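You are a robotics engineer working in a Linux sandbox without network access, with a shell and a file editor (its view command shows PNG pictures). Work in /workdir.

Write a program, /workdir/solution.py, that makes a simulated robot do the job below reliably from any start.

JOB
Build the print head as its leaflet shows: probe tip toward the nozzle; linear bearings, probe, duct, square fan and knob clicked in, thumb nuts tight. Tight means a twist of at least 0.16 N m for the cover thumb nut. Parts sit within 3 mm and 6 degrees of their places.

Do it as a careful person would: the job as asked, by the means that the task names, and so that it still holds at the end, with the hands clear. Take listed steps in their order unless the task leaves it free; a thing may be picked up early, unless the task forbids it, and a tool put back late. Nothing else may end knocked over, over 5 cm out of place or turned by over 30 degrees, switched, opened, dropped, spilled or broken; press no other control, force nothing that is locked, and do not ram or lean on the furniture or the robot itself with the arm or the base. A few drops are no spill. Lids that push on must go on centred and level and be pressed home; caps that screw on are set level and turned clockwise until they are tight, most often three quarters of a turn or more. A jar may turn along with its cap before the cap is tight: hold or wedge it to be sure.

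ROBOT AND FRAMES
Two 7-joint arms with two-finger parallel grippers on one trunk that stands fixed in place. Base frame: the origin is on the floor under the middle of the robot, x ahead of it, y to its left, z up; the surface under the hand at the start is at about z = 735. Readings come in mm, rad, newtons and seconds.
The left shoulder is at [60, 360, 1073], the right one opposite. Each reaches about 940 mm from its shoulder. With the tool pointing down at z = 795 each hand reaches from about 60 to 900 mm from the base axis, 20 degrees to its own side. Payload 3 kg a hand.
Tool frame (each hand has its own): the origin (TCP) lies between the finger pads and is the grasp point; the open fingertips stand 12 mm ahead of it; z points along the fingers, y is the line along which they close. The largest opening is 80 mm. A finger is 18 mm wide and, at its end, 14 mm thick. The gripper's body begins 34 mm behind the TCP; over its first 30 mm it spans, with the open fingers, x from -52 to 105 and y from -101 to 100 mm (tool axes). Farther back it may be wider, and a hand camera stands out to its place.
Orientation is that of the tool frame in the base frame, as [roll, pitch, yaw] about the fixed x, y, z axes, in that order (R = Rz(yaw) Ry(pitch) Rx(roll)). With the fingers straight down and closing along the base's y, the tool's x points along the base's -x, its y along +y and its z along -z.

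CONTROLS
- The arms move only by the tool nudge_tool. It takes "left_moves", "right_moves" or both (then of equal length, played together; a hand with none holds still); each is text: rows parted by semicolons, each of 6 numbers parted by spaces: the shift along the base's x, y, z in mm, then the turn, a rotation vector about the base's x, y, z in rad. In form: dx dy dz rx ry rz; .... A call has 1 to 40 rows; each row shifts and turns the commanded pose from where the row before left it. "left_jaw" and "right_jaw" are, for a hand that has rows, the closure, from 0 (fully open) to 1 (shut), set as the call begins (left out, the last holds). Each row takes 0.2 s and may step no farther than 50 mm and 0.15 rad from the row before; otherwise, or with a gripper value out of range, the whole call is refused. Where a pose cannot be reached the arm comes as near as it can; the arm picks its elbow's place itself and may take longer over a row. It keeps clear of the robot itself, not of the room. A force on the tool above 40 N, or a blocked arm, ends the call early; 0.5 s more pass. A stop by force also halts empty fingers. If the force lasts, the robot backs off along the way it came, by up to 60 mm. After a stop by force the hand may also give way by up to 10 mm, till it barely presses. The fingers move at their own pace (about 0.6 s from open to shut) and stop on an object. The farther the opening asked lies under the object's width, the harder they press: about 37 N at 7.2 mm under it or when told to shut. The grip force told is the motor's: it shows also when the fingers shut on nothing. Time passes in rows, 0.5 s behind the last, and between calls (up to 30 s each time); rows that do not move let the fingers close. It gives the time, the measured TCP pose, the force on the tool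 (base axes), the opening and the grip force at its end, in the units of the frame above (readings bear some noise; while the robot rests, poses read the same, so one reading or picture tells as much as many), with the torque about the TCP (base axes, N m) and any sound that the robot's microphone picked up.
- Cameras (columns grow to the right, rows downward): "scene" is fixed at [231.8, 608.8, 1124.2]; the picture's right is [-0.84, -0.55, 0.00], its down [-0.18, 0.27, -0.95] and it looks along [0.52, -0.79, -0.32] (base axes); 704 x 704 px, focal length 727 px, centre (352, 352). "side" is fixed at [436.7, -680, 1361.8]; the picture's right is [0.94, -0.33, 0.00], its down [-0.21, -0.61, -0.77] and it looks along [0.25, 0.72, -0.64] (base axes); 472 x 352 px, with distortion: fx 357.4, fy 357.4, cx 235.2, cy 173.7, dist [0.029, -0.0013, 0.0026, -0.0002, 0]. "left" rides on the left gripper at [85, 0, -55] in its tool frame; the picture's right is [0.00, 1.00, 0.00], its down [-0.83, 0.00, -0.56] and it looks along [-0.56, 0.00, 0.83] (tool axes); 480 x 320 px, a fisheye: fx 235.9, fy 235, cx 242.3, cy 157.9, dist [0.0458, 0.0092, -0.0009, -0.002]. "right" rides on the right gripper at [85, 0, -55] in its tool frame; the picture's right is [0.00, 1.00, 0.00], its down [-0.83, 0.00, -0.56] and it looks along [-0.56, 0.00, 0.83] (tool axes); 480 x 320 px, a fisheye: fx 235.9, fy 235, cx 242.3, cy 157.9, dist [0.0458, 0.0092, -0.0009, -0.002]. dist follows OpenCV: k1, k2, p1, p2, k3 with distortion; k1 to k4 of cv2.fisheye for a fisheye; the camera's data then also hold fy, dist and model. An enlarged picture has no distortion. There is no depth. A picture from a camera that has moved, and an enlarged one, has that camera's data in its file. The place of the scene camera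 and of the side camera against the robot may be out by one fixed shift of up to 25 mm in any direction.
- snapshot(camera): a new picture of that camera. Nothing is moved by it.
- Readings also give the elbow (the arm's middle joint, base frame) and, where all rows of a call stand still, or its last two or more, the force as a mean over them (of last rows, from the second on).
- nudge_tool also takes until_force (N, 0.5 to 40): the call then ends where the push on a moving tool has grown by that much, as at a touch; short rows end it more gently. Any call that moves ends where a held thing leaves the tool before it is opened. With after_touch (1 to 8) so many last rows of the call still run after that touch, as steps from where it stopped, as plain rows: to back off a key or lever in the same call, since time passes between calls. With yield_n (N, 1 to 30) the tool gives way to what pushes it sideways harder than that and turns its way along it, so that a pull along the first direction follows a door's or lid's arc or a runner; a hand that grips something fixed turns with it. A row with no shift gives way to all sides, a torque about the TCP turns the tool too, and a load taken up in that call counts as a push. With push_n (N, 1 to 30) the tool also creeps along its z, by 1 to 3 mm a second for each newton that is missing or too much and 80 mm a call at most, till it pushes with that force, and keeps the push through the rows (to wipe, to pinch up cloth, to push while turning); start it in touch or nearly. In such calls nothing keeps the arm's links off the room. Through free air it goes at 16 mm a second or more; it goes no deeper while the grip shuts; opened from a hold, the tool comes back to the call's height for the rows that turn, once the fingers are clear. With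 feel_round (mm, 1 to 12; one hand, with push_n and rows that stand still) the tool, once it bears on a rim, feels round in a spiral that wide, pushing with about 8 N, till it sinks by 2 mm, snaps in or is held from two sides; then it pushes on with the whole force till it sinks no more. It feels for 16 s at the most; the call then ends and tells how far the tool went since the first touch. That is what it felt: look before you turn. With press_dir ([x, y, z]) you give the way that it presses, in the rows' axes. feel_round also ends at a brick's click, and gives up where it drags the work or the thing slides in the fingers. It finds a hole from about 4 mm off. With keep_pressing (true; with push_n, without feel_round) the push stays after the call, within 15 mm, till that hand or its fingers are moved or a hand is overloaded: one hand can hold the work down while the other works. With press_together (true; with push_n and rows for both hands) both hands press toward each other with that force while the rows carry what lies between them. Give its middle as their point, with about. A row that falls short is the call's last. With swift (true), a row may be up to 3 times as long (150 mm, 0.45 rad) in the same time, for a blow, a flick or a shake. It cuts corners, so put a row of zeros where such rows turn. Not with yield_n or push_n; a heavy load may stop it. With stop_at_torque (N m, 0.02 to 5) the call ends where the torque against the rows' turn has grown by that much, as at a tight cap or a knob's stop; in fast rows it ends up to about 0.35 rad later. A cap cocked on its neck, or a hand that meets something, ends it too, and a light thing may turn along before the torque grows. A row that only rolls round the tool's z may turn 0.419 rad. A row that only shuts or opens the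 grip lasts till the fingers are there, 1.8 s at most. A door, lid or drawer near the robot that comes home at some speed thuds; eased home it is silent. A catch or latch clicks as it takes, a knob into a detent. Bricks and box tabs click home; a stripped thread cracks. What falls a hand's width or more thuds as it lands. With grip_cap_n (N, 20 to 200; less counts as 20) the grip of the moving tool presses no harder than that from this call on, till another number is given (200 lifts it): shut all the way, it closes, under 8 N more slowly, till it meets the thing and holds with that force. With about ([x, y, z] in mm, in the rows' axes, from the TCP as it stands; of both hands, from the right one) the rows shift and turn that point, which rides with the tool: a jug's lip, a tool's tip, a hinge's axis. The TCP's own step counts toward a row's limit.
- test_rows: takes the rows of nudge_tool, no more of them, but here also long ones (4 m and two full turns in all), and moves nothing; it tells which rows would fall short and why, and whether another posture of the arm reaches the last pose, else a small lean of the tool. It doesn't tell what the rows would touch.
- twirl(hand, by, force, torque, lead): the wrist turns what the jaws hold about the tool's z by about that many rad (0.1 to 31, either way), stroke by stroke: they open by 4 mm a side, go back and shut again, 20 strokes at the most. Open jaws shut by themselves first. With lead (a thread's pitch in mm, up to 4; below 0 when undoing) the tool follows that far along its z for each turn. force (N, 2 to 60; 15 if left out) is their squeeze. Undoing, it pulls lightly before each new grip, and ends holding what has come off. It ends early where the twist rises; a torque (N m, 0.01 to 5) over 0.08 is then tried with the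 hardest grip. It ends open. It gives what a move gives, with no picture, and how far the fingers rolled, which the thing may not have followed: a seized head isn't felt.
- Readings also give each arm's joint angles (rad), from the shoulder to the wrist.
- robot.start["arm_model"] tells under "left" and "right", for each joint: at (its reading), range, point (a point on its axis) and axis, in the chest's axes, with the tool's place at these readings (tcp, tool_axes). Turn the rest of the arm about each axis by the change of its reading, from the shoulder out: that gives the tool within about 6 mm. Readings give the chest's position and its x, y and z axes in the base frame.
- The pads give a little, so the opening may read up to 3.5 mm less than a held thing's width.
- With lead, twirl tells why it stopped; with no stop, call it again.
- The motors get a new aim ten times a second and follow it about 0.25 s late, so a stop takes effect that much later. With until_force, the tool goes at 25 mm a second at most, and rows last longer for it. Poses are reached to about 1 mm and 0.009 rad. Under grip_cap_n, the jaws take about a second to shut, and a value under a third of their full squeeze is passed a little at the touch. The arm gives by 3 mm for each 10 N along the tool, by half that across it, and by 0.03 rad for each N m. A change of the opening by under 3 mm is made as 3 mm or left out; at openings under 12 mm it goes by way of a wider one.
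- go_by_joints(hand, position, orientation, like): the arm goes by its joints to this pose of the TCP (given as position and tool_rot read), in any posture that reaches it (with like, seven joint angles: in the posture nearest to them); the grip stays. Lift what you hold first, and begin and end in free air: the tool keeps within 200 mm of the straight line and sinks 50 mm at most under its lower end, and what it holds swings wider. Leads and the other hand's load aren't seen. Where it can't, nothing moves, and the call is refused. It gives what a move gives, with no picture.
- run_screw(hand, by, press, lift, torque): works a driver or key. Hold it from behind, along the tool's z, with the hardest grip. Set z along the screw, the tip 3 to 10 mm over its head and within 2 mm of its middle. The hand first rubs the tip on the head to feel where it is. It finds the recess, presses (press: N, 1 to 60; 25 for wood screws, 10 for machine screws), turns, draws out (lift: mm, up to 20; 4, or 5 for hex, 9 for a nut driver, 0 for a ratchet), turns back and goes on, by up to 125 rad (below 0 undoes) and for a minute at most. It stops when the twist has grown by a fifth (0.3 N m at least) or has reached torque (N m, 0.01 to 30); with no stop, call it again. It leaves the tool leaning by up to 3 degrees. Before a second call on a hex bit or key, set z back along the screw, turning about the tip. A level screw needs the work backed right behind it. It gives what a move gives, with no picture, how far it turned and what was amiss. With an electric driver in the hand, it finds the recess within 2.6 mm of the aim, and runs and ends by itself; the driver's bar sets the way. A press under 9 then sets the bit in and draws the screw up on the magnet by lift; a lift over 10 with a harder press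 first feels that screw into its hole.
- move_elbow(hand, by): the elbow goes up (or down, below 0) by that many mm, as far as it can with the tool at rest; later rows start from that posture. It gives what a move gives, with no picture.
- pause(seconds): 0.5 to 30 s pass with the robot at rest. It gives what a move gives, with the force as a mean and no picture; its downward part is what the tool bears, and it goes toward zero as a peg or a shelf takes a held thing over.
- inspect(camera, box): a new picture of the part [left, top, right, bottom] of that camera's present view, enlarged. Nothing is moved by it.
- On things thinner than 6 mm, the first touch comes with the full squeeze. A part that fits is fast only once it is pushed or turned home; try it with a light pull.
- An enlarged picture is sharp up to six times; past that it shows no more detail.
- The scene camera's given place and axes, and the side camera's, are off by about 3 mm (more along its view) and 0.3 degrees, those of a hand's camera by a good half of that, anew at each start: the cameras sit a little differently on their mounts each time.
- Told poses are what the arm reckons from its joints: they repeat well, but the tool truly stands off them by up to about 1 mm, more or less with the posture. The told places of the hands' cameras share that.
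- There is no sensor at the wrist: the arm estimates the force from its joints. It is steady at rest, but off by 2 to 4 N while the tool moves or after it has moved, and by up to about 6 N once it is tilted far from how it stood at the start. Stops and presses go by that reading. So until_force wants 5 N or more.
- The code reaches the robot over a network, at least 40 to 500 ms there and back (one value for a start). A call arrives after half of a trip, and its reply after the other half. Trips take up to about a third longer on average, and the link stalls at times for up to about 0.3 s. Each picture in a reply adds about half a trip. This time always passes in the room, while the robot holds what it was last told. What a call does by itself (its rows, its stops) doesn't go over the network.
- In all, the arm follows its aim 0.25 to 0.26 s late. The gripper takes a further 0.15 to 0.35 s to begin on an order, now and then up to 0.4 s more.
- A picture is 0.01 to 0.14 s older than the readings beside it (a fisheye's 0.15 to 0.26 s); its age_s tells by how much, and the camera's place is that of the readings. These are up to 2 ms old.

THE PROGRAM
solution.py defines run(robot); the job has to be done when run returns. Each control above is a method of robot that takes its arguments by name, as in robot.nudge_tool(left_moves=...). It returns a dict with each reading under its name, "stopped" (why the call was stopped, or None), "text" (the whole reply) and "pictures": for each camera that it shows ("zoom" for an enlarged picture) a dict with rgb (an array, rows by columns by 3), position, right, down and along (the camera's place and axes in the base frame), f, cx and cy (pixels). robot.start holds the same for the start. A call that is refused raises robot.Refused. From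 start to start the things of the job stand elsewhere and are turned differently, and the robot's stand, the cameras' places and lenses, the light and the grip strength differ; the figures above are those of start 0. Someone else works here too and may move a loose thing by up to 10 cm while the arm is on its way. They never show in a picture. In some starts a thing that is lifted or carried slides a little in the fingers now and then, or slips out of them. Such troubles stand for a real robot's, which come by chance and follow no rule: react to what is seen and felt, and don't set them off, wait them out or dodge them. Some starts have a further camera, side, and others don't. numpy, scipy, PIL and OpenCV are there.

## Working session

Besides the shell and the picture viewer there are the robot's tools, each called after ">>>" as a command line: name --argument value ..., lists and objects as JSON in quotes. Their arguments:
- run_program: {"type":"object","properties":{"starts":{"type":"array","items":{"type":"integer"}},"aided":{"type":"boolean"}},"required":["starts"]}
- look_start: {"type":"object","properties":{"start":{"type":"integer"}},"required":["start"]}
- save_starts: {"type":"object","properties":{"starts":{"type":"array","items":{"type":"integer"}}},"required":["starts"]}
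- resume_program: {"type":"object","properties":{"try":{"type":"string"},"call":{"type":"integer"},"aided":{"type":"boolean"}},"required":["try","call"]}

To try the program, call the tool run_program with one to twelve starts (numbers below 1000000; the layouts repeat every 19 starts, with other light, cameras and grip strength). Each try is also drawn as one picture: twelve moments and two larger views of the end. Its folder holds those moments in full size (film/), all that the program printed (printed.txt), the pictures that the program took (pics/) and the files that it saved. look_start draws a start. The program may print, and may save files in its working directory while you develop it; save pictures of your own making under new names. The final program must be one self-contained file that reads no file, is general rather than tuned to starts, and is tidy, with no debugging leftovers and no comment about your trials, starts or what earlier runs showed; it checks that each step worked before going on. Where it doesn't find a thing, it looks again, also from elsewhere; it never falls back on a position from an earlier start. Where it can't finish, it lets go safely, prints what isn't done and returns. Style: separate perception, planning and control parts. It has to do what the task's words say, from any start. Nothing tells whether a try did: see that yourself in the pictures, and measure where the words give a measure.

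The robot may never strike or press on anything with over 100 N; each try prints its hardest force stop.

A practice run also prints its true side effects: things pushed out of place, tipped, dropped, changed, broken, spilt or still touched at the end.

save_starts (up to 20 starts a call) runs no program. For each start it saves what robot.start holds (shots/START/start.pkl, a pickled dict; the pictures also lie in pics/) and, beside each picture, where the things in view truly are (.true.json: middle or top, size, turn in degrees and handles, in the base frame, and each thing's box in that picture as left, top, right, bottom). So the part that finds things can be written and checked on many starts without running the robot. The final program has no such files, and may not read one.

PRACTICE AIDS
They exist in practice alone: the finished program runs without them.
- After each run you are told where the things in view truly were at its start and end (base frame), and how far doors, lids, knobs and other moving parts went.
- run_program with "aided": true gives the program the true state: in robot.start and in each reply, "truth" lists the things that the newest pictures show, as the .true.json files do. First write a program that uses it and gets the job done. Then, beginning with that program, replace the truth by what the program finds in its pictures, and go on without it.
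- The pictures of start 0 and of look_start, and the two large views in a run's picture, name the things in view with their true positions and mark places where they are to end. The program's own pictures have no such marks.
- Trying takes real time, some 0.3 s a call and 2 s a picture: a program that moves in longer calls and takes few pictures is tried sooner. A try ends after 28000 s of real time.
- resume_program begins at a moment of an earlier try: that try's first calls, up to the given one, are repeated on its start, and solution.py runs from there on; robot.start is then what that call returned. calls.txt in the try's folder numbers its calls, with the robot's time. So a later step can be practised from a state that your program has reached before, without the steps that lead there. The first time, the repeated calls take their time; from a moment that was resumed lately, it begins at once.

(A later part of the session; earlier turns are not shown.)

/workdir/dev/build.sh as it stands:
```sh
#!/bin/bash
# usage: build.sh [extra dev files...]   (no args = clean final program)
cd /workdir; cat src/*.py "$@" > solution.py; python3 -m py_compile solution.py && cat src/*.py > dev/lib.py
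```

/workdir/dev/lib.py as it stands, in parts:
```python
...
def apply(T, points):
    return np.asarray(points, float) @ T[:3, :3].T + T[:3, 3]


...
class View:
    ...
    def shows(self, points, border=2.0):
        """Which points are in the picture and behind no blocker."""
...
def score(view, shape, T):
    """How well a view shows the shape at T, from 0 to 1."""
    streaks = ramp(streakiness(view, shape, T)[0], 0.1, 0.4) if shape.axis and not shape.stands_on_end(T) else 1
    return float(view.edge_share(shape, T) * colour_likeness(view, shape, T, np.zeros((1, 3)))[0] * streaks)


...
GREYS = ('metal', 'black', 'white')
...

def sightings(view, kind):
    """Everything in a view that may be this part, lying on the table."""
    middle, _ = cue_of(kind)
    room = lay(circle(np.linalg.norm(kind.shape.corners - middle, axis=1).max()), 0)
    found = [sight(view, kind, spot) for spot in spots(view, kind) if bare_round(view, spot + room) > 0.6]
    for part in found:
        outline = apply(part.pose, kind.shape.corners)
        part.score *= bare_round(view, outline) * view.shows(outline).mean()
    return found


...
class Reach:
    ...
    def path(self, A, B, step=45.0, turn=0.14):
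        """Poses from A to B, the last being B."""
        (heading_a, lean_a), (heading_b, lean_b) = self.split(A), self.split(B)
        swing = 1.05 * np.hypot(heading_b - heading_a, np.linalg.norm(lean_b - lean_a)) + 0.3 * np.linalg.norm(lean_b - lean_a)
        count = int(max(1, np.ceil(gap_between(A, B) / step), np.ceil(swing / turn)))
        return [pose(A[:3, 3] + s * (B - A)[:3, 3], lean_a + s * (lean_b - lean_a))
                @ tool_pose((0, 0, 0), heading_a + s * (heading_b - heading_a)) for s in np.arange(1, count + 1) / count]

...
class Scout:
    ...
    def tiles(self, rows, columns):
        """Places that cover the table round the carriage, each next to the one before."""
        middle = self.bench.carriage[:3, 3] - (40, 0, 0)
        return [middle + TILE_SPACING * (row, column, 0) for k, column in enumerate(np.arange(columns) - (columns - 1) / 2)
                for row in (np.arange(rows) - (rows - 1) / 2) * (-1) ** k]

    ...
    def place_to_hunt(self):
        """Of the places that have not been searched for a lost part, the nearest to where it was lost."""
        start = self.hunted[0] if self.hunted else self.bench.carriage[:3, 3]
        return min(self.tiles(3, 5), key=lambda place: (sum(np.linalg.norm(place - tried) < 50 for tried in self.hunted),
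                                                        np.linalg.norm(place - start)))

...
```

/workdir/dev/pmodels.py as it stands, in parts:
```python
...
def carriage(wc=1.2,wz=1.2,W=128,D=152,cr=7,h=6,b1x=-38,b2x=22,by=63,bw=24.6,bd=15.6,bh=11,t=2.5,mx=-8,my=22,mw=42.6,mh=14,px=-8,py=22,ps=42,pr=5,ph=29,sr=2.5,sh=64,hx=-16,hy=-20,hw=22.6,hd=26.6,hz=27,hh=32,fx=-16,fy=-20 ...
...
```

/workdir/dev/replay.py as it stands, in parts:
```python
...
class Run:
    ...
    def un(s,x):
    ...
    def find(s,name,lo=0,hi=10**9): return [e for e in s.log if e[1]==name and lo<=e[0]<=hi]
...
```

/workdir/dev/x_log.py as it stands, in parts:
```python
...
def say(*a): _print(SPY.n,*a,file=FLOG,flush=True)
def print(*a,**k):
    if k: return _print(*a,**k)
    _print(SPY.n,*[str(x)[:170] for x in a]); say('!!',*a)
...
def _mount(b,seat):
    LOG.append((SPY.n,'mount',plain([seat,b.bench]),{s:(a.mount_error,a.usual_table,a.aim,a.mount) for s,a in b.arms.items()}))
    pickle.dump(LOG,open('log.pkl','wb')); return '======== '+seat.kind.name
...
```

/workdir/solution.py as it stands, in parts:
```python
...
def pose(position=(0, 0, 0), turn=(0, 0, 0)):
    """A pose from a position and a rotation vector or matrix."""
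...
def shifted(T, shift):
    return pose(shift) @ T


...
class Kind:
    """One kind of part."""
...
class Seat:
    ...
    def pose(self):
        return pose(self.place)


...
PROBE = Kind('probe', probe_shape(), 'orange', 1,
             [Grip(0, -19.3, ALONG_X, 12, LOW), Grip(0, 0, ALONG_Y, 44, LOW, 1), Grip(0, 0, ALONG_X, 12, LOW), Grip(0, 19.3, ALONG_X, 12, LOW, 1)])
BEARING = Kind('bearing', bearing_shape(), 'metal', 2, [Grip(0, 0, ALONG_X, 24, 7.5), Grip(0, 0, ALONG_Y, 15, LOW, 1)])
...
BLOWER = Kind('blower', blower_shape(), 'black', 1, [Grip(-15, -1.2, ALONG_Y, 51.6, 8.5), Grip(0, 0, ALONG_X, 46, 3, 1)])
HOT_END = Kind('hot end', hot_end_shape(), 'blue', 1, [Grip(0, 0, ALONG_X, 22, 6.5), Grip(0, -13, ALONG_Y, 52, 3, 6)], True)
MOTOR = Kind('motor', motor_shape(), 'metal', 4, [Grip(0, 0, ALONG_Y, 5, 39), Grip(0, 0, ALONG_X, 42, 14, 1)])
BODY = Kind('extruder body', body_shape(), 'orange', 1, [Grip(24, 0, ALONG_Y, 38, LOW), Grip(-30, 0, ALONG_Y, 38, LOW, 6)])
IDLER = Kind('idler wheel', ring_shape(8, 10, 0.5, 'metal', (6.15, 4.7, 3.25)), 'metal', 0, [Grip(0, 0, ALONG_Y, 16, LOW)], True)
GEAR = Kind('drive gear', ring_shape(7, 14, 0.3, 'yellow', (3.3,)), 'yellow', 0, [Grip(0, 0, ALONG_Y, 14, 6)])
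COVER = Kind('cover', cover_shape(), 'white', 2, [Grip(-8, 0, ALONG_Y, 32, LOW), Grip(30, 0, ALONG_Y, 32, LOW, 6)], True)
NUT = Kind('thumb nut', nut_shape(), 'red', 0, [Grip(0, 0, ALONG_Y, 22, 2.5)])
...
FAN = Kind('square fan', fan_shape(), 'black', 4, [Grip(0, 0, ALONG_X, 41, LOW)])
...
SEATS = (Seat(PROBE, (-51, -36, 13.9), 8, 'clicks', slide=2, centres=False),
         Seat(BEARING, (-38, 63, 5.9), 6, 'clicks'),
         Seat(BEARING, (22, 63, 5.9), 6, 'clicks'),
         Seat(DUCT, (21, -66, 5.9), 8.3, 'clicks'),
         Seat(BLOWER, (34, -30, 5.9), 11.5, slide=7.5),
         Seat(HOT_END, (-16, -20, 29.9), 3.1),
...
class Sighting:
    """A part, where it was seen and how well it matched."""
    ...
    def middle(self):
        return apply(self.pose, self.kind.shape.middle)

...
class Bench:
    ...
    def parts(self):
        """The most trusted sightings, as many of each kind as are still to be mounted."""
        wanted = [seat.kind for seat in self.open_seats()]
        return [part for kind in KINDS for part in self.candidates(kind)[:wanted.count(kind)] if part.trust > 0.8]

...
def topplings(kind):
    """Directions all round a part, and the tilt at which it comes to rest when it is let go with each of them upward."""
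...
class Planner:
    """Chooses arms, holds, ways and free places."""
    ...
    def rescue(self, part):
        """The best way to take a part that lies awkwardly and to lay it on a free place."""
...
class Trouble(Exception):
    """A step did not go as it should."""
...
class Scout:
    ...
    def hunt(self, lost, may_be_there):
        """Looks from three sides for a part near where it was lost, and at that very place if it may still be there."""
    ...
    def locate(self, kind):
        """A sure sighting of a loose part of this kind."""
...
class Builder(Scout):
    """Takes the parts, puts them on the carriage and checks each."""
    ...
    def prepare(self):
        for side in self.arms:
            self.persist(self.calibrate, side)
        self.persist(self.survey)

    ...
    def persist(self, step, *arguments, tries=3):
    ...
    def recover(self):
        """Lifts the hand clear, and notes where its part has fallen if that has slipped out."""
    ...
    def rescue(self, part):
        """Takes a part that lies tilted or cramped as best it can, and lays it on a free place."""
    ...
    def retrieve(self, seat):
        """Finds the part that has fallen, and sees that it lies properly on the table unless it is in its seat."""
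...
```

```bash
cd /workdir; cat > dev/x_flip2.py <<'EOF'

_tilt=Kind.tilt; _natural=Builder.build
def _reset(self):
    self.planner=Planner(self.planner.reaches,self.bench); self.delivered=False
def _flips(self,kinds):
    for n,kind in enumerate(kinds):
        seat=next(s for s in SEATS if s.kind is kind)
        _mount(self,seat); say('> mount ======== FLIP',kind.name)
        try:
            _reset(self); part=self.locate(kind)
            Kind.tilt=lambda s,up:abs(np.pi/2-_tilt(s,up)); topplings.cache_clear()
            try: self.rescue(part)
            except Trouble as t: print('stage',t); self.recover()
            finally: Kind.tilt=_tilt; topplings.cache_clear()
            if not self.lost: continue
            where=self.lost.middle
            if n==1: self.lost=Sighting(kind,shifted(self.lost.pose,(0,-190*np.sign(where[1]),0)))
            _reset(self); n0=SPY.n
            def step():
                if self.lost: self.retrieve(seat)
                if self.locate(kind) is None:
                    self.lost=Sighting(kind,pose(self.place_to_hunt())); raise Trouble('not found')
            self.persist(step,tries=6)
            print('FLIP',kind.name,'at',where,'righted from',n0,'in',len(self.planner.rescued),[p.middle for p in self.bench.parts() if p.kind is kind])
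        except Trouble as t:
            print('FLIP',kind.name,'FAILED',t)
            with suppress(Trouble): self.recover()
            self.lost=None
def _false(self,kinds):
    for kind in kinds:
        _mount(self,next(s for s in SEATS if s.kind is kind)); out=[]
        for place in self.tiles(3,5)[:6]:
            try: p=self.hunt(Sighting(kind,pose(place)),False)
            except Trouble as t: print('hunt',t); self.recover(); continue
            if p: out.append((SPY.n,round(p.score,2),p.middle.round()))
        print('FALSE',kind.name,*out)
def _build(self):
    self.prepare(); x,y=self.bench.carriage[:2,3]
    if y<-80: self.prepare=lambda:None; _natural(self)
    elif y>60: _false(self,[BEARING,BODY,HOT_END] if x<535 else [IDLER,PROBE,NUT] if x<580 else [FAN,COVER] if x<615 else [MOTOR,BLOWER])
    else: _flips(self,[BEARING,IDLER,HOT_END] if x<500 else [BEARING,GEAR,IDLER] if x<530 else [BEARING,HOT_END,BEARING] if x<570 else [BEARING,FAN,PROBE])
Builder.build=_build
EOF
dev/build.sh dev/x_log.py dev/x_flip2.py
```

```text
(no output)
```

>>> run_program --starts '[124,3,7,14,6,5,11,16,18]' --aided false

```text
start 124: the program ran to its end; ended at 1011 s after 695 calls; force stops 0; side effects: none; picture: runs/039_start124/film.png
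truly, at the start (base frame, mm): head carriage middle [521.0, -99.0, 767.0], turned -93.0 degrees; extruder motor middle [593.0, -244.0, 763.0], turned -173.0 degrees; extruder body middle [415.0, 64.0, 744.0], turned -20.0 degrees; drive gear middle [387.0, -77.0, 742.0], turned -4.0 degrees; idler wheel middle [674.0, -8.0, 740.0], turned 165.0 degrees; extruder cover middle [600.0, 56.0, 738.0], turned -165.0 degrees; hot end middle [489.0, -355.0, 743.0], turned -166.0 degrees; round blower middle [415.0, -419.0, 742.0], turned -69.0 degrees; cover thumb nut middle [451.0, 162.0, 741.0], turned 138.0 degrees; cover thumb nut middle [378.0, 139.0, 741.0], turned 141.0 degrees; feed knob middle [665.0, -123.0, 740.0], turned 81.0 degrees; square fan middle [675.0, -297.0, 740.0], turned 151.0 degrees; air duct middle [470.0, -238.0, 746.0], turned -82.0 degrees; bed probe middle [356.0, -197.0, 741.0], turned -54.0 degrees; linear bearing middle [355.0, -110.0, 742.0], turned -97.0 degrees; linear bearing middle [554.0, -434.0, 742.0], turned -16.0 degrees
truly, at the end (base frame, mm): head carriage middle [524.0, -98.0, 767.0], turned -105.0 degrees; extruder motor middle [548.0, -96.0, 769.0], turned 165.0 degrees; extruder body middle [548.0, -96.0, 774.0], turned -105.0 degrees; drive gear middle [548.0, -96.0, 774.0], turned 61.0 degrees; idler wheel middle [552.0, -79.0, 776.0], turned -131.0 degrees; extruder cover middle [548.0, -96.0, 786.0], turned 75.0 degrees; hot end middle [497.0, -74.0, 773.0], turned -105.0 degrees; round blower middle [485.0, -124.0, 748.0], turned -105.0 degrees; cover thumb nut middle [559.0, -55.0, 796.0], turned 2.0 degrees; cover thumb nut middle [537.0, -136.0, 796.0], turned -132.0 degrees; feed knob middle [548.0, -96.0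, 796.0], turned 24.0 degrees; square fan middle [509.0, -77.0, 787.0], turned -15.0 degrees; air duct middle [457.0, -94.0, 753.0], turned -105.0 degrees; bed probe middle [503.0, -39.0, 755.0], turned -105.0 degrees; linear bearing middle [580.0, -136.0, 749.0], turned 75.0 degrees; linear bearing middle [595.0, -77.0, 748.0], turned 75.0 degrees
107 Trying again: the bearing is not where it was seen
268 Trying again: the hot end slid in the fingers
695 The print head is built.
real 1954 cpu 119

start 3: the program ran to its end; ended at 628 s after 264 calls; force stops 0; side effects: none; picture: runs/039_start3/film.png
truly, at the start (base frame, mm): head carriage middle [512.0, -9.0, 767.0], turned -9.0 degrees; extruder motor middle [706.0, 107.0, 763.0], turned 159.0 degrees; extruder body middle [643.0, 238.0, 744.0], turned -82.0 degrees; drive gear middle [461.0, 212.0, 742.0], turned 27.0 degrees; idler wheel middle [550.0, -150.0, 740.0], turned -160.0 degrees; extruder cover middle [527.0, 197.0, 738.0], turned 119.0 degrees; hot end middle [676.0, 18.0, 743.0], turned -3.0 degrees; round blower middle [611.0, -307.0, 742.0], turned -21.0 degrees; cover thumb nut middle [391.0, 206.0, 741.0], turned 53.0 degrees; cover thumb nut middle [369.0, -69.0, 741.0], turned -125.0 degrees; feed knob middle [396.0, -123.0, 740.0], turned -140.0 degrees; square fan middle [696.0, -165.0, 740.0], turned 27.0 degrees; air duct middle [488.0, -207.0, 746.0], turned -70.0 degrees; bed probe middle [511.0, -343.0, 741.0], turned -164.0 degrees; linear bearing middle [627.0, -106.0, 742.0], turned -108.0 degrees; linear bearing middle [387.0, 63.0, 742.0], turned 145.0 degrees
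truly, at the end (base frame, mm): head carriage middle [512.0, -9.0, 767.0], turned -9.0 degrees; extruder motor middle [706.0, 107.0, 763.0], turned 159.0 degrees; extruder body middle [643.0, 238.0, 744.0], turned -82.0 degrees; drive gear middle [441.0, 192.0, 742.0], turned 45.0 degrees; idler wheel middle [562.0, -165.0, 740.0], turned -157.0 degrees; extruder cover middle [527.0, 197.0, 738.0], turned 119.0 degrees; hot end middle [676.0, 18.0, 743.0], turned -3.0 degrees; round blower middle [611.0, -307.0, 742.0], turned -21.0 degrees; cover thumb nut middle [391.0, 206.0, 741.0], turned 53.0 degrees; cover thumb nut middle [369.0, -69.0, 741.0], turned -125.0 degrees; feed knob middle [396.0, -123.0, 740.0], turned -140.0 degrees; square fan middle [696.0, -165.0, 740.0], turned 27.0 degrees; air duct middle [488.0, -207.0, 746.0], turned -70.0 degrees; bed probe middle [511.0, -343.0, 741.0], turned -164.0 degrees; linear bearing middle [627.0, -106.0, 742.0], turned -108.0 degrees; linear bearing middle [411.0, 130.0, 743.0], turned 44.0 degrees
128 FLIP bearing at [388.4  67.7 773.9] righted from 85 in 1 [array([411.4, 129.7, 742.5]), array([ 625.3, -106.1,  742.5])]
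208 FLIP drive gear at [449.3 188.4 770.2] righted from 142 in 0 [array([441.3, 192.3, 742. ])]
261 FLIP idler wheel at [ 554.8 -155.8  768.3] righted from 221 in 1 [array([ 562.5, -165.4,  740. ])]
264 Not mounted: probe, bearing, bearing, duct, blower, hot end, motor, extruder body, idler wheel, drive gear, cover, thumb nut, thumb nut, knob, square fan
real 776 cpu 150

start 7: the program ran to its end; ended at 571 s after 241 calls; force stops 0; side effects: none; picture: runs/039_start7/film.png
truly, at the start (base frame, mm): head carriage middle [479.0, -29.0, 767.0], turned 5.0 degrees; extruder motor middle [641.0, 35.0, 763.0], turned 63.0 degrees; extruder body middle [700.0, 138.0, 744.0], turned -121.0 degrees; drive gear middle [654.0, -25.0, 742.0], turned -126.0 degrees; idler wheel middle [596.0, -259.0, 740.0], turned -28.0 degrees; extruder cover middle [423.0, 143.0, 738.0], turned -48.0 degrees; hot end middle [447.0, -417.0, 743.0], turned 6.0 degrees; round blower middle [441.0, -291.0, 742.0], turned -79.0 degrees; cover thumb nut middle [601.0, -53.0, 741.0], turned 171.0 degrees; cover thumb nut middle [346.0, 105.0, 741.0], turned -29.0 degrees; feed knob middle [476.0, -142.0, 740.0], turned -179.0 degrees; square fan middle [513.0, -217.0, 740.0], turned -54.0 degrees; air duct middle [334.0, -147.0, 746.0], turned -111.0 degrees; bed probe middle [304.0, -56.0, 741.0], turned 1.0 degrees; linear bearing middle [282.0, -345.0, 742.0], turned 88.0 degrees; linear bearing middle [432.0, -361.0, 742.0], turned 177.0 degrees
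truly, at the end (base frame, mm): head carriage middle [479.0, -29.0, 767.0], turned 5.0 degrees; extruder motor middle [641.0, 35.0, 763.0], turned 63.0 degrees; extruder body middle [700.0, 138.0, 744.0], turned -121.0 degrees; drive gear middle [654.0, -25.0, 742.0], turned -126.0 degrees; idler wheel middle [408.0, -173.0, 742.0], turned -113.0 degrees; extruder cover middle [423.0, 143.0, 738.0], turned -48.0 degrees; hot end middle [447.0, -417.0, 743.0], turned 6.0 degrees; round blower middle [441.0, -291.0, 742.0], turned -79.0 degrees; cover thumb nut middle [601.0, -53.0, 741.0], turned 171.0 degrees; cover thumb nut middle [346.0, 105.0, 741.0], turned -29.0 degrees; feed knob middle [476.0, -142.0, 740.0], turned -179.0 degrees; square fan middle [513.0, -217.0, 740.0], turned -54.0 degrees; air duct middle [334.0, -147.0, 746.0], turned -111.0 degrees; bed probe middle [304.0, -56.0, 741.0], turned 1.0 degrees; linear bearing middle [580.0, -155.0, 743.0], turned -114.0 degrees; linear bearing middle [432.0, -361.0, 742.0], turned 177.0 degrees
122 FLIP bearing at [ 574.3 -159.1  773.8] righted from 81 in 1 [array([ 580.5, -155. ,  742.5]), array([ 432.9, -361.7,  742.5])]
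217 FLIP idler wheel at [ 409.  -172.7  769.2] righted from 133 in 0 [array([ 409.5, -174. ,  740. ])]
222 stage the fingers missed the hot end
239 FLIP hot end at [ 447.7 -417.7  742.9] righted from 224 in 0 [array([ 447.5, -416.7,  743. ])]
241 Not mounted: probe, bearing, bearing, duct, blower, hot end, motor, extruder body, idler wheel, drive gear, cover, thumb nut, thumb nut, knob, square fan
real 899 cpu 181

start 14: the program ran to its end; ended at 925 s after 418 calls; force stops 0; side effects: none; picture: runs/039_start14/film.png
truly, at the start (base frame, mm): head carriage middle [553.0, -1.0, 767.0], turned 85.0 degrees; extruder motor middle [515.0, 274.0, 763.0], turned -41.0 degrees; extruder body middle [621.0, 179.0, 744.0], turned 11.0 degrees; drive gear middle [347.0, 142.0, 742.0], turned 32.0 degrees; idler wheel middle [480.0, 154.0, 740.0], turned 11.0 degrees; extruder cover middle [377.0, 248.0, 738.0], turned 119.0 degrees; hot end middle [641.0, -149.0, 743.0], turned -20.0 degrees; round blower middle [563.0, -296.0, 742.0], turned 146.0 degrees; cover thumb nut middle [532.0, 123.0, 741.0], turned -81.0 degrees; cover thumb nut middle [435.0, -142.0, 741.0], turned -179.0 degrees; feed knob middle [494.0, -128.0, 740.0], turned -161.0 degrees; square fan middle [414.0, 97.0, 740.0], turned -163.0 degrees; air duct middle [424.0, -28.0, 746.0], turned -126.0 degrees; bed probe middle [683.0, -270.0, 741.0], turned -43.0 degrees; linear bearing middle [402.0, 26.0, 742.0], turned -70.0 degrees; linear bearing middle [497.0, -172.0, 742.0], turned 16.0 degrees
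truly, at the end (base frame, mm): head carriage middle [553.0, -1.0, 767.0], turned 85.0 degrees; extruder motor middle [515.0, 274.0, 763.0], turned -41.0 degrees; extruder body middle [621.0, 179.0, 744.0], turned 11.0 degrees; drive gear middle [347.0, 142.0, 742.0], turned 32.0 degrees; idler wheel middle [480.0, 154.0, 740.0], turned 11.0 degrees; extruder cover middle [377.0, 248.0, 738.0], turned 119.0 degrees; hot end middle [503.0, -242.0, 743.0], turned -38.0 degrees; round blower middle [563.0, -296.0, 742.0], turned 146.0 degrees; cover thumb nut middle [532.0, 123.0, 741.0], turned -81.0 degrees; cover thumb nut middle [435.0, -142.0, 741.0], turned -179.0 degrees; feed knob middle [494.0, -128.0, 740.0], turned -161.0 degrees; square fan middle [414.0, 97.0, 740.0], turned -163.0 degrees; air duct middle [424.0, -28.0, 746.0], turned -126.0 degrees; bed probe middle [683.0, -270.0, 741.0], turned -43.0 degrees; linear bearing middle [587.0, -132.0, 743.0], turned 136.0 degrees; linear bearing middle [497.0, -172.0, 742.0], turned 16.0 degrees
121 FLIP bearing at [382.6  15.9 774.6] righted from 76 in 1 [array([ 563. , -138.5,  742.5]), array([ 498.8, -172. ,  742.5])]
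223 Trying again: not found
313 Trying again: not found
359 FLIP hot end at [ 504.  -240.3  788.4] righted from 132 in 1 [array([ 502. , -241.1,  743. ])]
415 FLIP bearing at [ 578.5 -136.   773.7] righted from 370 in 1 [array([ 499.5, -171.7,  742.5]), array([ 586.5, -131.7,  742.5])]
418 Not mounted: probe, bearing, bearing, duct, blower, hot end, motor, extruder body, idler wheel, drive gear, cover, thumb nut, thumb nut, knob, square fan
real 1510 cpu 353

start 6: the program ran to its end; ended at 1415 s after 544 calls; force stops 0; side effects: none; picture: runs/039_start6/film.png
truly, at the start (base frame, mm): head carriage middle [596.0, -30.0, 767.0], turned 108.0 degrees; extruder motor middle [401.0, 284.0, 763.0], turned 152.0 degrees; extruder body middle [502.0, 293.0, 744.0], turned 95.0 degrees; drive gear middle [387.0, 139.0, 742.0], turned -90.0 degrees; idler wheel middle [434.0, 78.0, 740.0], turned 5.0 degrees; extruder cover middle [632.0, 158.0, 738.0], turned -28.0 degrees; hot end middle [752.0, -239.0, 743.0], turned 37.0 degrees; round blower middle [383.0, -22.0, 742.0], turned -102.0 degrees; cover thumb nut middle [589.0, 296.0, 741.0], turned 49.0 degrees; cover thumb nut middle [455.0, 192.0, 741.0], turned -27.0 degrees; feed knob middle [359.0, 63.0, 740.0], turned 175.0 degrees; square fan middle [500.0, -246.0, 740.0], turned -70.0 degrees; air duct middle [460.0, -72.0, 746.0], turned -89.0 degrees; bed probe middle [675.0, -294.0, 741.0], turned -29.0 degrees; linear bearing middle [536.0, 85.0, 742.0], turned 81.0 degrees; linear bearing middle [456.0, 130.0, 742.0], turned 24.0 degrees
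truly, at the end (base frame, mm): head carriage middle [596.0, -30.0, 767.0], turned 108.0 degrees; extruder motor middle [401.0, 284.0, 763.0], turned 152.0 degrees; extruder body middle [502.0, 293.0, 744.0], turned 95.0 degrees; drive gear middle [387.0, 139.0, 742.0], turned -90.0 degrees; idler wheel middle [434.0, 78.0, 740.0], turned 5.0 degrees; extruder cover middle [632.0, 158.0, 738.0], turned -28.0 degrees; hot end middle [752.0, -239.0, 743.0], turned 37.0 degrees; round blower middle [383.0, -22.0, 742.0], turned -102.0 degrees; cover thumb nut middle [589.0, 296.0, 741.0], turned 49.0 degrees; cover thumb nut middle [455.0, 192.0, 741.0], turned -27.0 degrees; feed knob middle [359.0, 63.0, 740.0], turned 175.0 degrees; square fan middle [495.0, -226.0, 740.0], turned 0.0 degrees; air duct middle [460.0, -72.0, 746.0], turned -89.0 degrees; bed probe middle [492.0, -148.0, 741.0], turned 44.0 degrees; linear bearing middle [536.0, 85.0, 742.0], turned 81.0 degrees; linear bearing middle [514.0, 184.0, 742.0], turned -113.0 degrees
121 FLIP bearing at [524.1 179.4 774.8] righted from 79 in 1 [array([512.6, 184.2, 742.5]), array([536.4,  85.1, 742.5])]
229 Trying again: not found
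331 Trying again: not found
442 Trying again: not found
490 FLIP square fan at [ 495.  -225.4  781.5] righted from 136 in 1 [array([ 495.1, -226.6,  740. ])]
541 FLIP probe at [ 494.5 -150.6  782.4] righted from 501 in 1 [array([ 493.2, -148.5,  741. ])]
544 Not mounted: probe, bearing, bearing, duct, blower, hot end, motor, extruder body, idler wheel, drive gear, cover, thumb nut, thumb nut, knob, square fan
real 2153 cpu 566

start 5: the program ran to its end; ended at 1183 s after 406 calls; force stops 0; side effects: none; picture: runs/039_start5/film.png
truly, at the start (base frame, mm): head carriage middle [542.0, 83.0, 767.0], turned -99.0 degrees; extruder motor middle [629.0, 269.0, 763.0], turned 138.0 degrees; extruder body middle [535.0, 238.0, 744.0], turned 107.0 degrees; drive gear middle [367.0, -10.0, 742.0], turned 65.0 degrees; idler wheel middle [641.0, -26.0, 740.0], turned -12.0 degrees; extruder cover middle [412.0, 294.0, 738.0], turned -60.0 degrees; hot end middle [507.0, -46.0, 743.0], turned 53.0 degrees; round blower middle [615.0, -79.0, 742.0], turned -83.0 degrees; cover thumb nut middle [388.0, 160.0, 741.0], turned 94.0 degrees; cover thumb nut middle [395.0, 36.0, 741.0], turned -117.0 degrees; feed knob middle [347.0, 132.0, 740.0], turned 97.0 degrees; square fan middle [560.0, -235.0, 740.0], turned 172.0 degrees; air duct middle [501.0, -114.0, 746.0], turned -70.0 degrees; bed probe middle [507.0, -196.0, 741.0], turned -177.0 degrees; linear bearing middle [634.0, -142.0, 742.0], turned 70.0 degrees; linear bearing middle [335.0, -60.0, 742.0], turned -25.0 degrees
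truly, at the end (base frame, mm): head carriage middle [542.0, 83.0, 767.0], turned -99.0 degrees; extruder motor middle [629.0, 269.0, 763.0], turned 138.0 degrees; extruder body middle [535.0, 238.0, 744.0], turned 107.0 degrees; drive gear middle [367.0, -10.0, 742.0], turned 65.0 degrees; idler wheel middle [641.0, -26.0, 740.0], turned -12.0 degrees; extruder cover middle [412.0, 294.0, 738.0], turned -60.0 degrees; hot end middle [507.0, -46.0, 743.0], turned 53.0 degrees; round blower middle [615.0, -79.0, 742.0], turned -83.0 degrees; cover thumb nut middle [388.0, 160.0, 741.0], turned 94.0 degrees; cover thumb nut middle [395.0, 36.0, 741.0], turned -117.0 degrees; feed knob middle [347.0, 132.0, 740.0], turned 97.0 degrees; square fan middle [560.0, -235.0, 740.0], turned 172.0 degrees; air duct middle [501.0, -114.0, 746.0], turned -70.0 degrees; bed probe middle [507.0, -196.0, 741.0], turned -177.0 degrees; linear bearing middle [634.0, -142.0, 742.0], turned 70.0 degrees; linear bearing middle [335.0, -60.0, 742.0], turned -25.0 degrees
256 FALSE idler wheel (134, np.float64(0.77), array([ 436., -416.,  748.])) (166, np.float64(0.67), array([ 650., -415.,  742.])) (181, np.float64(0.75), array([ 733., -137.,  815.])) (217, np.float64(0.68), array([481., -32., 743.])) (256, np.float64(0.57), array([248., -96., 756.]))
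328 FALSE probe (294, np.float64(0.55), array([ 700., -431.,  799.])) (308, np.float64(0.66), array([705., -12., 808.]))
404 FALSE thumb nut
406 Not mounted: probe, bearing, bearing, duct, blower, hot end, motor, extruder body, idler wheel, drive gear, cover, thumb nut, thumb nut, knob, square fan
real 1741 cpu 414

start 11: the program ran to its end; ended at 1460 s after 420 calls; force stops 0; side effects: none; picture: runs/039_start11/film.png
truly, at the start (base frame, mm): head carriage middle [605.0, 83.0, 767.0], turned -1.0 degrees; extruder motor middle [451.0, 347.0, 763.0], turned -152.0 degrees; extruder body middle [559.0, 268.0, 744.0], turned -100.0 degrees; drive gear middle [376.0, 311.0, 742.0], turned -165.0 degrees; idler wheel middle [653.0, 258.0, 740.0], turned -170.0 degrees; extruder cover middle [461.0, 268.0, 738.0], turned 172.0 degrees; hot end middle [511.0, -93.0, 743.0], turned 179.0 degrees; round blower middle [370.0, 110.0, 742.0], turned -166.0 degrees; cover thumb nut middle [444.0, 117.0, 741.0], turned 26.0 degrees; cover thumb nut middle [361.0, 195.0, 741.0], turned 147.0 degrees; feed knob middle [418.0, 205.0, 740.0], turned 37.0 degrees; square fan middle [443.0, -197.0, 740.0], turned 5.0 degrees; air duct middle [494.0, 3.0, 746.0], turned -98.0 degrees; bed probe middle [434.0, 47.0, 741.0], turned 31.0 degrees; linear bearing middle [339.0, 265.0, 742.0], turned -164.0 degrees; linear bearing middle [369.0, 11.0, 742.0], turned -121.0 degrees
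truly, at the end (base frame, mm): head carriage middle [605.0, 83.0, 767.0], turned -1.0 degrees; extruder motor middle [451.0, 347.0, 763.0], turned -152.0 degrees; extruder body middle [559.0, 268.0, 744.0], turned -100.0 degrees; drive gear middle [376.0, 311.0, 742.0], turned -165.0 degrees; idler wheel middle [653.0, 258.0, 740.0], turned -170.0 degrees; extruder cover middle [461.0, 268.0, 738.0], turned 172.0 degrees; hot end middle [511.0, -93.0, 743.0], turned 179.0 degrees; round blower middle [370.0, 110.0, 742.0], turned -166.0 degrees; cover thumb nut middle [444.0, 117.0, 741.0], turned 26.0 degrees; cover thumb nut middle [361.0, 195.0, 741.0], turned 147.0 degrees; feed knob middle [418.0, 205.0, 740.0], turned 37.0 degrees; square fan middle [443.0, -197.0, 740.0], turned 5.0 degrees; air duct middle [494.0, 3.0, 746.0], turned -98.0 degrees; bed probe middle [434.0, 47.0, 741.0], turned 31.0 degrees; linear bearing middle [339.0, 265.0, 742.0], turned -164.0 degrees; linear bearing middle [369.0, 11.0, 742.0], turned -121.0 degrees
245 FALSE square fan
418 FALSE cover (295, np.float64(0.62), array([ 696., -378.,  759.])) (329, np.float64(0.63), array([ 801., -306.,  790.])) (343, np.float64(0.69), array([795.,  -5., 781.]))
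420 Not mounted: probe, bearing, bearing, duct, blower, hot end, motor, extruder body, idler wheel, drive gear, cover, thumb nut, thumb nut, knob, square fan
real 2343 cpu 764

start 16: the program ran to its end; ended at 1147 s after 392 calls; force stops 0; side effects: none; picture: runs/039_start16/film.png
truly, at the start (base frame, mm): head carriage middle [527.0, 85.0, 767.0], turned -101.0 degrees; extruder motor middle [672.0, 74.0, 763.0], turned 18.0 degrees; extruder body middle [609.0, 273.0, 744.0], turned 59.0 degrees; drive gear middle [371.0, 233.0, 742.0], turned 88.0 degrees; idler wheel middle [385.0, 326.0, 740.0], turned 3.0 degrees; extruder cover middle [479.0, 299.0, 738.0], turned -124.0 degrees; hot end middle [619.0, -58.0, 743.0], turned -49.0 degrees; round blower middle [570.0, -247.0, 742.0], turned -70.0 degrees; cover thumb nut middle [380.0, 93.0, 741.0], turned -159.0 degrees; cover thumb nut middle [398.0, 148.0, 741.0], turned 112.0 degrees; feed knob middle [503.0, 201.0, 740.0], turned -4.0 degrees; square fan middle [630.0, -163.0, 740.0], turned -151.0 degrees; air duct middle [475.0, -95.0, 746.0], turned -119.0 degrees; bed probe middle [477.0, -225.0, 741.0], turned -173.0 degrees; linear bearing middle [522.0, -106.0, 742.0], turned 58.0 degrees; linear bearing middle [416.0, 192.0, 742.0], turned -75.0 degrees
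truly, at the end (base frame, mm): head carriage middle [527.0, 85.0, 767.0], turned -101.0 degrees; extruder motor middle [672.0, 74.0, 763.0], turned 18.0 degrees; extruder body middle [609.0, 273.0, 744.0], turned 59.0 degrees; drive gear middle [371.0, 233.0, 742.0], turned 88.0 degrees; idler wheel middle [385.0, 326.0, 740.0], turned 3.0 degrees; extruder cover middle [479.0, 299.0, 738.0], turned -124.0 degrees; hot end middle [619.0, -58.0, 743.0], turned -49.0 degrees; round blower middle [570.0, -247.0, 742.0], turned -70.0 degrees; cover thumb nut middle [380.0, 93.0, 741.0], turned -159.0 degrees; cover thumb nut middle [398.0, 148.0, 741.0], turned 112.0 degrees; feed knob middle [503.0, 201.0, 740.0], turned -4.0 degrees; square fan middle [630.0, -163.0, 740.0], turned -151.0 degrees; air duct middle [475.0, -95.0, 746.0], turned -119.0 degrees; bed probe middle [477.0, -225.0, 741.0], turned -173.0 degrees; linear bearing middle [522.0, -106.0, 742.0], turned 58.0 degrees; linear bearing middle [416.0, 192.0, 742.0], turned -75.0 degrees
273 FALSE bearing (146, np.float64(0.75), array([ 442., -362.,  746.]))
330 FALSE extruder body (304, np.float64(0.45), array([ 699., -458.,  783.]))
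390 FALSE hot end (372, np.float64(0.44), array([746., -52., 782.]))
392 Not mounted: probe, bearing, bearing, duct, blower, hot end, motor, extruder body, idler wheel, drive gear, cover, thumb nut, thumb nut, knob, square fan
real 1951 cpu 543

start 18: the program ran to its end; ended at 1665 s after 395 calls; force stops 0; side effects: none; picture: runs/039_start18/film.png
truly, at the start (base frame, mm): head carriage middle [626.0, 69.0, 767.0], turned 93.0 degrees; extruder motor middle [388.0, 284.0, 763.0], turned 46.0 degrees; extruder body middle [455.0, 172.0, 744.0], turned 50.0 degrees; drive gear middle [501.0, -22.0, 742.0], turned -118.0 degrees; idler wheel middle [348.0, 209.0, 740.0], turned 65.0 degrees; extruder cover middle [358.0, 131.0, 738.0], turned 113.0 degrees; hot end middle [687.0, 233.0, 743.0], turned -66.0 degrees; round blower middle [746.0, -170.0, 742.0], turned 62.0 degrees; cover thumb nut middle [516.0, 277.0, 741.0], turned 13.0 degrees; cover thumb nut middle [475.0, 86.0, 741.0], turned 116.0 degrees; feed knob middle [491.0, -79.0, 740.0], turned -122.0 degrees; square fan middle [442.0, -13.0, 740.0], turned 90.0 degrees; air duct middle [539.0, -41.0, 746.0], turned -98.0 degrees; bed probe middle [594.0, -111.0, 741.0], turned -11.0 degrees; linear bearing middle [644.0, -155.0, 742.0], turned -103.0 degrees; linear bearing middle [629.0, -202.0, 742.0], turned -92.0 degrees
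truly, at the end (base frame, mm): head carriage middle [626.0, 69.0, 767.0], turned 93.0 degrees; extruder motor middle [388.0, 284.0, 763.0], turned 46.0 degrees; extruder body middle [455.0, 172.0, 744.0], turned 50.0 degrees; drive gear middle [501.0, -22.0, 742.0], turned -118.0 degrees; idler wheel middle [348.0, 209.0, 740.0], turned 65.0 degrees; extruder cover middle [358.0, 131.0, 738.0], turned 113.0 degrees; hot end middle [687.0, 233.0, 743.0], turned -66.0 degrees; round blower middle [746.0, -170.0, 742.0], turned 62.0 degrees; cover thumb nut middle [516.0, 277.0, 741.0], turned 13.0 degrees; cover thumb nut middle [475.0, 86.0, 741.0], turned 116.0 degrees; feed knob middle [491.0, -79.0, 740.0], turned -122.0 degrees; square fan middle [442.0, -13.0, 740.0], turned 90.0 degrees; air duct middle [539.0, -41.0, 746.0], turned -98.0 degrees; bed probe middle [594.0, -111.0, 741.0], turned -11.0 degrees; linear bearing middle [644.0, -155.0, 742.0], turned -103.0 degrees; linear bearing middle [629.0, -202.0, 742.0], turned -92.0 degrees
243 FALSE motor (206, np.float64(0.55), array([756., -22., 787.]))
393 FALSE blower
395 Not mounted: probe, bearing, bearing, duct, blower, hot end, motor, extruder body, idler wheel, drive gear, cover, thumb nut, thumb nut, knob, square fan
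real 2605 cpu 936
```

```bash
cd /workdir; for s in 3 7 14 6; do echo s$s; grep -E "FLIP|sight_fallen [a-z ]* (0\.[4-9]|1\.)|way " runs/039_start$s/log.txt | grep -v '!!' | cut -c1-120; done; grep -E "sight idler" runs/039_start7/log.txt | tail -4; cat dev/fallen.py | head -30
```

```text
s3
68 > mount ======== FLIP bearing
68 way right [383.8  66.  748.9] lean -0.45 > 0.95 open 30 cost 2.5 tilt after 10 [391.2  73.6 753.5]
102 sight_fallen bearing 0.94 [388.2  68.8 747.2] tilt 89
102 way left [388.6  68.2 752.1] lean -0.20 > 0.85 open 29 cost 1.4 tilt after 29 [407.3 131.6 748.9]
128 sight_fallen bearing 0.89 [411.2 129.9 742.6] tilt 2
128 > mount ======== FLIP drive gear
128 way right [462.1 211.9 749.9] lean -0.20 > 0.90 open 28 cost 2.1 tilt after 27 [444.4 193.  750.2]
208 > mount ======== FLIP idler wheel
208 way right [ 555.  -154.8  748.2] lean 0.80 > -0.50 open 30 cost 1.9 tilt after 16 [ 554.1 -162.8  752.4]
236 sight_fallen idler wheel 0.90 [ 552.5 -159.   742.5] tilt 90
236 way right [ 552.5 -159.8  747.5] lean 0.00 > 0.85 open 31 cost 1.0 tilt after 41 [ 556.3 -158.9  748.7]
261 sight_fallen idler wheel 0.90 [ 562.6 -165.4  740.3] tilt 0
s7
66 > mount ======== FLIP bearing
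70 way right [ 284.4 -351.   748.2] lean 0.80 > -0.55 open 34 cost 7.0 tilt after 13 [ 576.3 -161.5  755.8]
96 sight_fallen bearing 0.98 [ 575.  -159.1  747.1] tilt 90
96 way right [ 574.6 -158.5  752. ] lean -0.20 > 0.85 open 31 cost 1.0 tilt after 30 [ 575.1 -154.3  749. ]
122 sight_fallen bearing 0.91 [ 580.5 -155.   742.4] tilt 0
122 > mount ======== FLIP idler wheel
122 way right [ 596.  -253.2  748.2] lean 0.80 > -0.50 open 30 cost 2.0 tilt after 16 [ 402.6 -171.1  752.4]
217 > mount ======== FLIP hot end
217 way right [ 454.2 -417.7  748.3] lean 0.80 > -0.55 open 60 cost 3.5 tilt after 13 [546.6 124.6 754.9]
239 sight_fallen hot end 0.94 [ 447.4 -417.   742.1] tilt 2
s14
66 > mount ======== FLIP bearing
66 way left [400.9  29.2 748.9] lean -0.45 > 0.95 open 23 cost 2.6 tilt after 10 [383.2   9.7 753.5]
93 sight_fallen bearing 0.91 [382.2  14.8 746.9] tilt 87
93 way right [384.   12.9 751.7] lean -0.20 > 0.90 open 30 cost 1.2 tilt after 30 [ 564.4 -137.5  751.8]
121 sight_fallen bearing 0.87 [ 563.1 -138.5  742.1] tilt 0
121 > mount ======== FLIP hot end
121 way right [ 644.5 -140.2  750. ] lean -0.45 > 0.95 open 37 cost 1.2 tilt after 10 [ 509.4 -233.4  753.5]
330 sight_fallen hot end 0.87 [ 507.8 -236.5  761.4] tilt 90
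330 way right [ 504.6 -240.1  752.8] lean -0.45 > 0.90 open 37 cost 0.9 tilt after 12 [ 496.2 -246.7  751.1]
359 sight_fallen hot end 0.90 [ 502.  -241.2  745. ] tilt 1
359 > mount ======== FLIP bearing
359 way right [ 564.7 -144.7  748.2] lean 0.80 > -0.55 open 31 cost 2.6 tilt after 13 [ 579.8 -138.5  755.8]
386 sight_fallen bearing 0.89 [ 577.5 -137.3  747.8] tilt 88
386 way right [ 575.6 -139.2  752.6] lean -0.20 > 0.90 open 29 cost 0.9 tilt after 29 [ 580.4 -136.9  751.7]
415 sight_fallen bearing 0.93 [ 586.5 -131.7  743.4] tilt 0
s6
67 > mount ======== FLIP bearing
67 way right [457.4 131.2 748.9] lean -0.45 > 0.95 open 30 cost 1.8 tilt after 10 [529.3 175.6 753.5]
95 sight_fallen bearing 0.95 [524.2 178.9 747.5] tilt 88
95 way left [524.9 178.8 752.3] lean -0.20 > 0.85 open 30 cost 0.8 tilt after 28 [523.6 175.4 748.7]
121 sight_fallen bearing 0.92 [512.9 184.1 742.7] tilt 2
121 > mount ======== FLIP square fan
121 way right [ 506.3 -244.8  748.2] lean 0.80 > -0.60 open 57 cost 2.1 tilt after 10 [ 500.3 -230.3  763.8]
347 sight_fallen square fan 0.52 [287.8  63.6 764.9] tilt 121
353 sight_fallen square fan 0.49 [ 292.9 -115.4  765.6] tilt 117
359 sight_fallen square fan 0.54 [299.8 -89.8 754.4] tilt 109
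367 sight_fallen square fan 0.50 [286.4 -39.6 761.7] tilt 119
461 sight_fallen square fan 1.00 [ 495.9 -228.   754. ] tilt 90
461 way right [ 498.  -230.1  758.5] lean -0.45 > 0.85 open 55 cost 0.8 tilt after 15 [ 495.3 -221.9  749.3]
490 sight_fallen square fan 0.82 [ 495.1 -226.6  740.1] tilt 0
490 > mount ======== FLIP probe
490 way right [ 662.1 -314.6  748.9] lean -0.45 > 1.10 open 31 cost 2.7 tilt after 1 [ 500.6 -155.7  780.5]
517 sight_fallen probe 0.88 [ 493.9 -151.1  756.6] tilt 90
517 way right [ 493.  -152.8  780.4] lean -0.45 > 0.90 open 27 cost 1.1 tilt after 13 [ 508.2 -163.3  752.5]
541 sight_fallen probe 0.93 [ 493.2 -148.4  742.8] tilt 1
# usage: fallen.py RUN:n ...  -> pics/a.png, rows of the 3 views of each sight_fallen
from replay import *
ims=[]
for a in sys.argv[1:]:
    name,n=a.split(':'); r=Run(name); (views,kind,spot),res=r.get('sight_fallen',int(n))
    for v in views: ims.append(crop(v,kind.shape,res.pose,'%s %s %.2f t%.0f'%(name[-3:],n,score(v,kind.shape,res.pose),np.degrees(tilt_of(res.pose))),1.25*kind.shape.radius+4,240))
grid(ims,6,'../pics/a.png')
```

```bash
cd /workdir/dev; cat > t32.py <<'EOF'
from replay import *
from scipy.spatial import cKDTree
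for d in sorted(glob.glob('/workdir/runs/039_*')+glob.glob('/workdir/runs/03[2356]_*')):
    try: r=Run(os.path.basename(d))
    except Exception: continue
    ms=r.find('mount'); es=[e for e in r.find('sight_fallen') if e[3][3]>0.42]
    if not ms or not es: continue
    bench=r.un(ms[0][2])[1]; c=bench.clutter; tree=cKDTree(c[:,:2])
    seen={}
    for e in r.find('sightings',0,ms[0][0]):
        if e[0] not in seen: seen[e[0]]=r.un(e[2][0])
    out=[]
    for e in es:
        p=r.un(e[3]); sh=p.kind.shape
        if p.score<(0.55 if p.kind.cue in GREYS else .42): continue
        pts=apply(p.pose,sh.face_points); dd,k=tree.query(pts[:,:2])
        under=np.mean((dd<4.3)&(c[k,2]>pts[:,2]))
        old=[score(v,sh,p.pose) for v in seen.values() if v.shows(apply(p.pose,sh.corners)).all()]
        out.append('%d %s %.2f u%.2f o%.2f'%(e[0],p.kind.name[:4],p.score,under,max(old,default=-1)))
    print(os.path.basename(d),' | '.join(out))
EOF
python3 t32.py
```

```text
032_start57 323 hot  0.86 u0.00 o0.17 | 358 hot  0.88 u0.00 o0.00 | 766 knob 0.92 u0.00 o0.00
033_start71 281 extr 0.93 u0.00 o0.15
033_start74 350 driv 0.82 u0.00 o0.93
033_start75 267 moto 0.96 u0.00 o0.90
035_start72 184 bear 0.91 u0.00 o0.00
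035_start77 311 hot  0.91 u0.00 o0.00
035_start80 169 bear 0.92 u0.00 o0.00
035_start82 221 hot  0.94 u0.00 o0.00 | 725 squa 0.88 u0.00 o0.00
035_start83 286 extr 0.93 u0.00 o0.05 | 320 extr 0.89 u0.00 o0.03 | 394 driv 0.88 u0.00 o0.00
035_start85 610 knob 0.99 u0.00 o0.00
035_start86 347 thum 0.81 u0.00 o0.29
036_start89 178 bear 0.93 u0.00 o0.00
036_start92 255 moto 0.96 u0.00 o0.00
036_start94 240 blow 0.87 u0.00 o0.00 | 335 extr 0.91 u0.00 o0.00 | 368 idle 0.96 u0.00 o0.17
036_start95 342 extr 0.90 u0.00 o0.87
039_start11 281 cove 0.62 u0.05 o-1.00 | 295 cove 0.59 u0.01 o0.38 | 323 cove 0.63 u0.00 o-1.00 | 329 cove 0.57 u0.00 o-1.00 | 343 cove 0.69 u0.57 o0.37
039_start14 93 bear 0.91 u0.00 o0.32 | 121 bear 0.87 u0.00 o0.01 | 330 hot  0.87 u0.00 o0.00 | 359 hot  0.90 u0.00 o0.00 | 386 bear 0.89 u0.00 o0.06 | 415 bear 0.93 u0.00 o0.14
039_start16 146 bear 0.75 u0.53 o-1.00 | 304 extr 0.45 u0.07 o-1.00 | 372 hot  0.44 u0.05 o0.05
039_start18 206 moto 0.55 u0.34 o0.58
039_start3 102 bear 0.94 u0.00 o0.77 | 128 bear 0.89 u0.00 o0.06 | 236 idle 0.90 u0.00 o0.48 | 261 idle 0.90 u0.00 o0.21
039_start5 134 idle 0.77 u0.00 o-1.00 | 148 idle 0.60 u0.06 o0.63 | 160 idle 0.67 u0.04 o-1.00 | 181 idle 0.75 u0.78 o0.83 | 204 idle 0.68 u0.00 o0.60 | 249 idle 0.57 u0.37 o0.30 | 288 prob 0.55 u0.00 o-1.00 | 308 prob 0.66 u0.10 o0.40
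039_start6 95 bear 0.95 u0.00 o0.09 | 121 bear 0.92 u0.00 o0.02 | 461 squa 1.00 u0.00 o0.25 | 490 squa 0.82 u0.00 o0.17 | 517 prob 0.88 u0.00 o0.00 | 541 prob 0.93 u0.00 o0.00
039_start7 96 bear 0.98 u0.00 o0.06 | 122 bear 0.91 u0.00 o0.01 | 239 hot  0.94 u0.00 o0.91
```

```bash
cd /workdir; for d in runs/02[6-9]_* runs/03[01]_*; do l=$(grep -E "sight_fallen [a-z ]* 0\.(4[2-9]|[5-7])" $d/log.txt 2>/dev/null | sed -E 's/sight_fallen //; s/ \[.*\] tilt/ t/' | tr '\n' ';'); [ -n "$l" ] && echo "${d:5} $l"; done | cut -c1-420; grep -hE "sight_fallen [a-z ]* (0\.[89]|1\.)" runs/02[6-9]_*/log.txt runs/03[01]_*/log.txt | wc -l
```

```text
026_start2 421 cover 0.79 t 1;
027_start12 205 blower 0.71 t 177;
027_start55 91 probe 0.59 t 7;
028_start12 48 blower 0.42 t 64;55 blower 0.49 t 50;69 blower 0.43 t 69;91 blower 0.52 t 90;98 blower 0.46 t 76;104 blower 0.44 t 63;129 blower 0.52 t 90;135 blower 0.42 t 69;142 blower 0.48 t 103;166 blower 0.43 t 62;179 blower 0.46 t 104;215 blower 0.42 t 78;228 blower 0.46 t 98;235 blower 0.46 t 63;252 blower 0.43 t 80;261 blower 0.47 t 90;267 blower 0.45 t 88;274 blower 0.45 t 63;296 blower 0.44 t 90;303 blower 0
029_start1 411 thumb nut 0.74 t 8;489 drive gear 0.76 t 87;530 drive gear 0.66 t 87;550 drive gear 0.59 t 90;598 drive gear 0.66 t 89;
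029_start10 399 duct 0.77 t 169;
029_start7 199 thumb nut 0.77 t 8;385 blower 0.76 t 89;468 blower 0.69 t 180;524 blower 0.70 t 178;
030_start11 159 thumb nut 0.78 t 3;
030_start8 369 thumb nut 0.78 t 3;385 thumb nut 0.76 t 6;539 duct 0.79 t 160;723 idler wheel 0.79 t 89;
031_start4 540 thumb nut 0.77 t 3;
031_start8 685 thumb nut 0.78 t 2;
237
```

```bash
cd /workdir/dev; sed -e 's/under=np.mean.*/under=len(round_about(c,p.middle,20))/' -e '/old=\[score/d' -e "s/ u%.2f o%.2f'/ n%d'/" -e 's/,max(old,default=-1))/)/' -e '/for e in r.find(.sightings/,+1d' t32.py > t33.py; python3 t33.py; python3 fallen.py 039_start5:134 039_start5:204 039_start5:160 039_start16:146
```

```text
032_start57 323 hot  0.86 n0 | 358 hot  0.88 n0 | 766 knob 0.92 n0
033_start71 281 extr 0.93 n0
033_start74 350 driv 0.82 n0
033_start75 267 moto 0.96 n0
035_start72 184 bear 0.91 n0
035_start77 311 hot  0.91 n0
035_start80 169 bear 0.92 n0
035_start82 221 hot  0.94 n0 | 725 squa 0.88 n0
035_start83 286 extr 0.93 n0 | 320 extr 0.89 n0 | 394 driv 0.88 n0
035_start85 610 knob 0.99 n0
035_start86 347 thum 0.81 n0
036_start89 178 bear 0.93 n0
036_start92 255 moto 0.96 n0
036_start94 240 blow 0.87 n0 | 335 extr 0.91 n0 | 368 idle 0.96 n0
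036_start95 342 extr 0.90 n0
039_start11 281 cove 0.62 n11 | 295 cove 0.59 n5 | 323 cove 0.63 n7 | 329 cove 0.57 n0 | 343 cove 0.69 n21
039_start14 93 bear 0.91 n0 | 121 bear 0.87 n0 | 330 hot  0.87 n0 | 359 hot  0.90 n0 | 386 bear 0.89 n0 | 415 bear 0.93 n0
039_start16 146 bear 0.75 n31 | 304 extr 0.45 n31 | 372 hot  0.44 n25
039_start18 206 moto 0.55 n19
039_start3 102 bear 0.94 n0 | 128 bear 0.89 n0 | 236 idle 0.90 n0 | 261 idle 0.90 n0
039_start5 134 idle 0.77 n30 | 148 idle 0.60 n5 | 160 idle 0.67 n1 | 181 idle 0.75 n20 | 204 idle 0.68 n0 | 249 idle 0.57 n25 | 288 prob 0.55 n4 | 308 prob 0.66 n25
039_start6 95 bear 0.95 n0 | 121 bear 0.92 n0 | 461 squa 1.00 n0 | 490 squa 0.82 n0 | 517 prob 0.88 n0 | 541 prob 0.93 n0
039_start7 96 bear 0.98 n0 | 122 bear 0.91 n0 | 239 hot  0.94 n0
```

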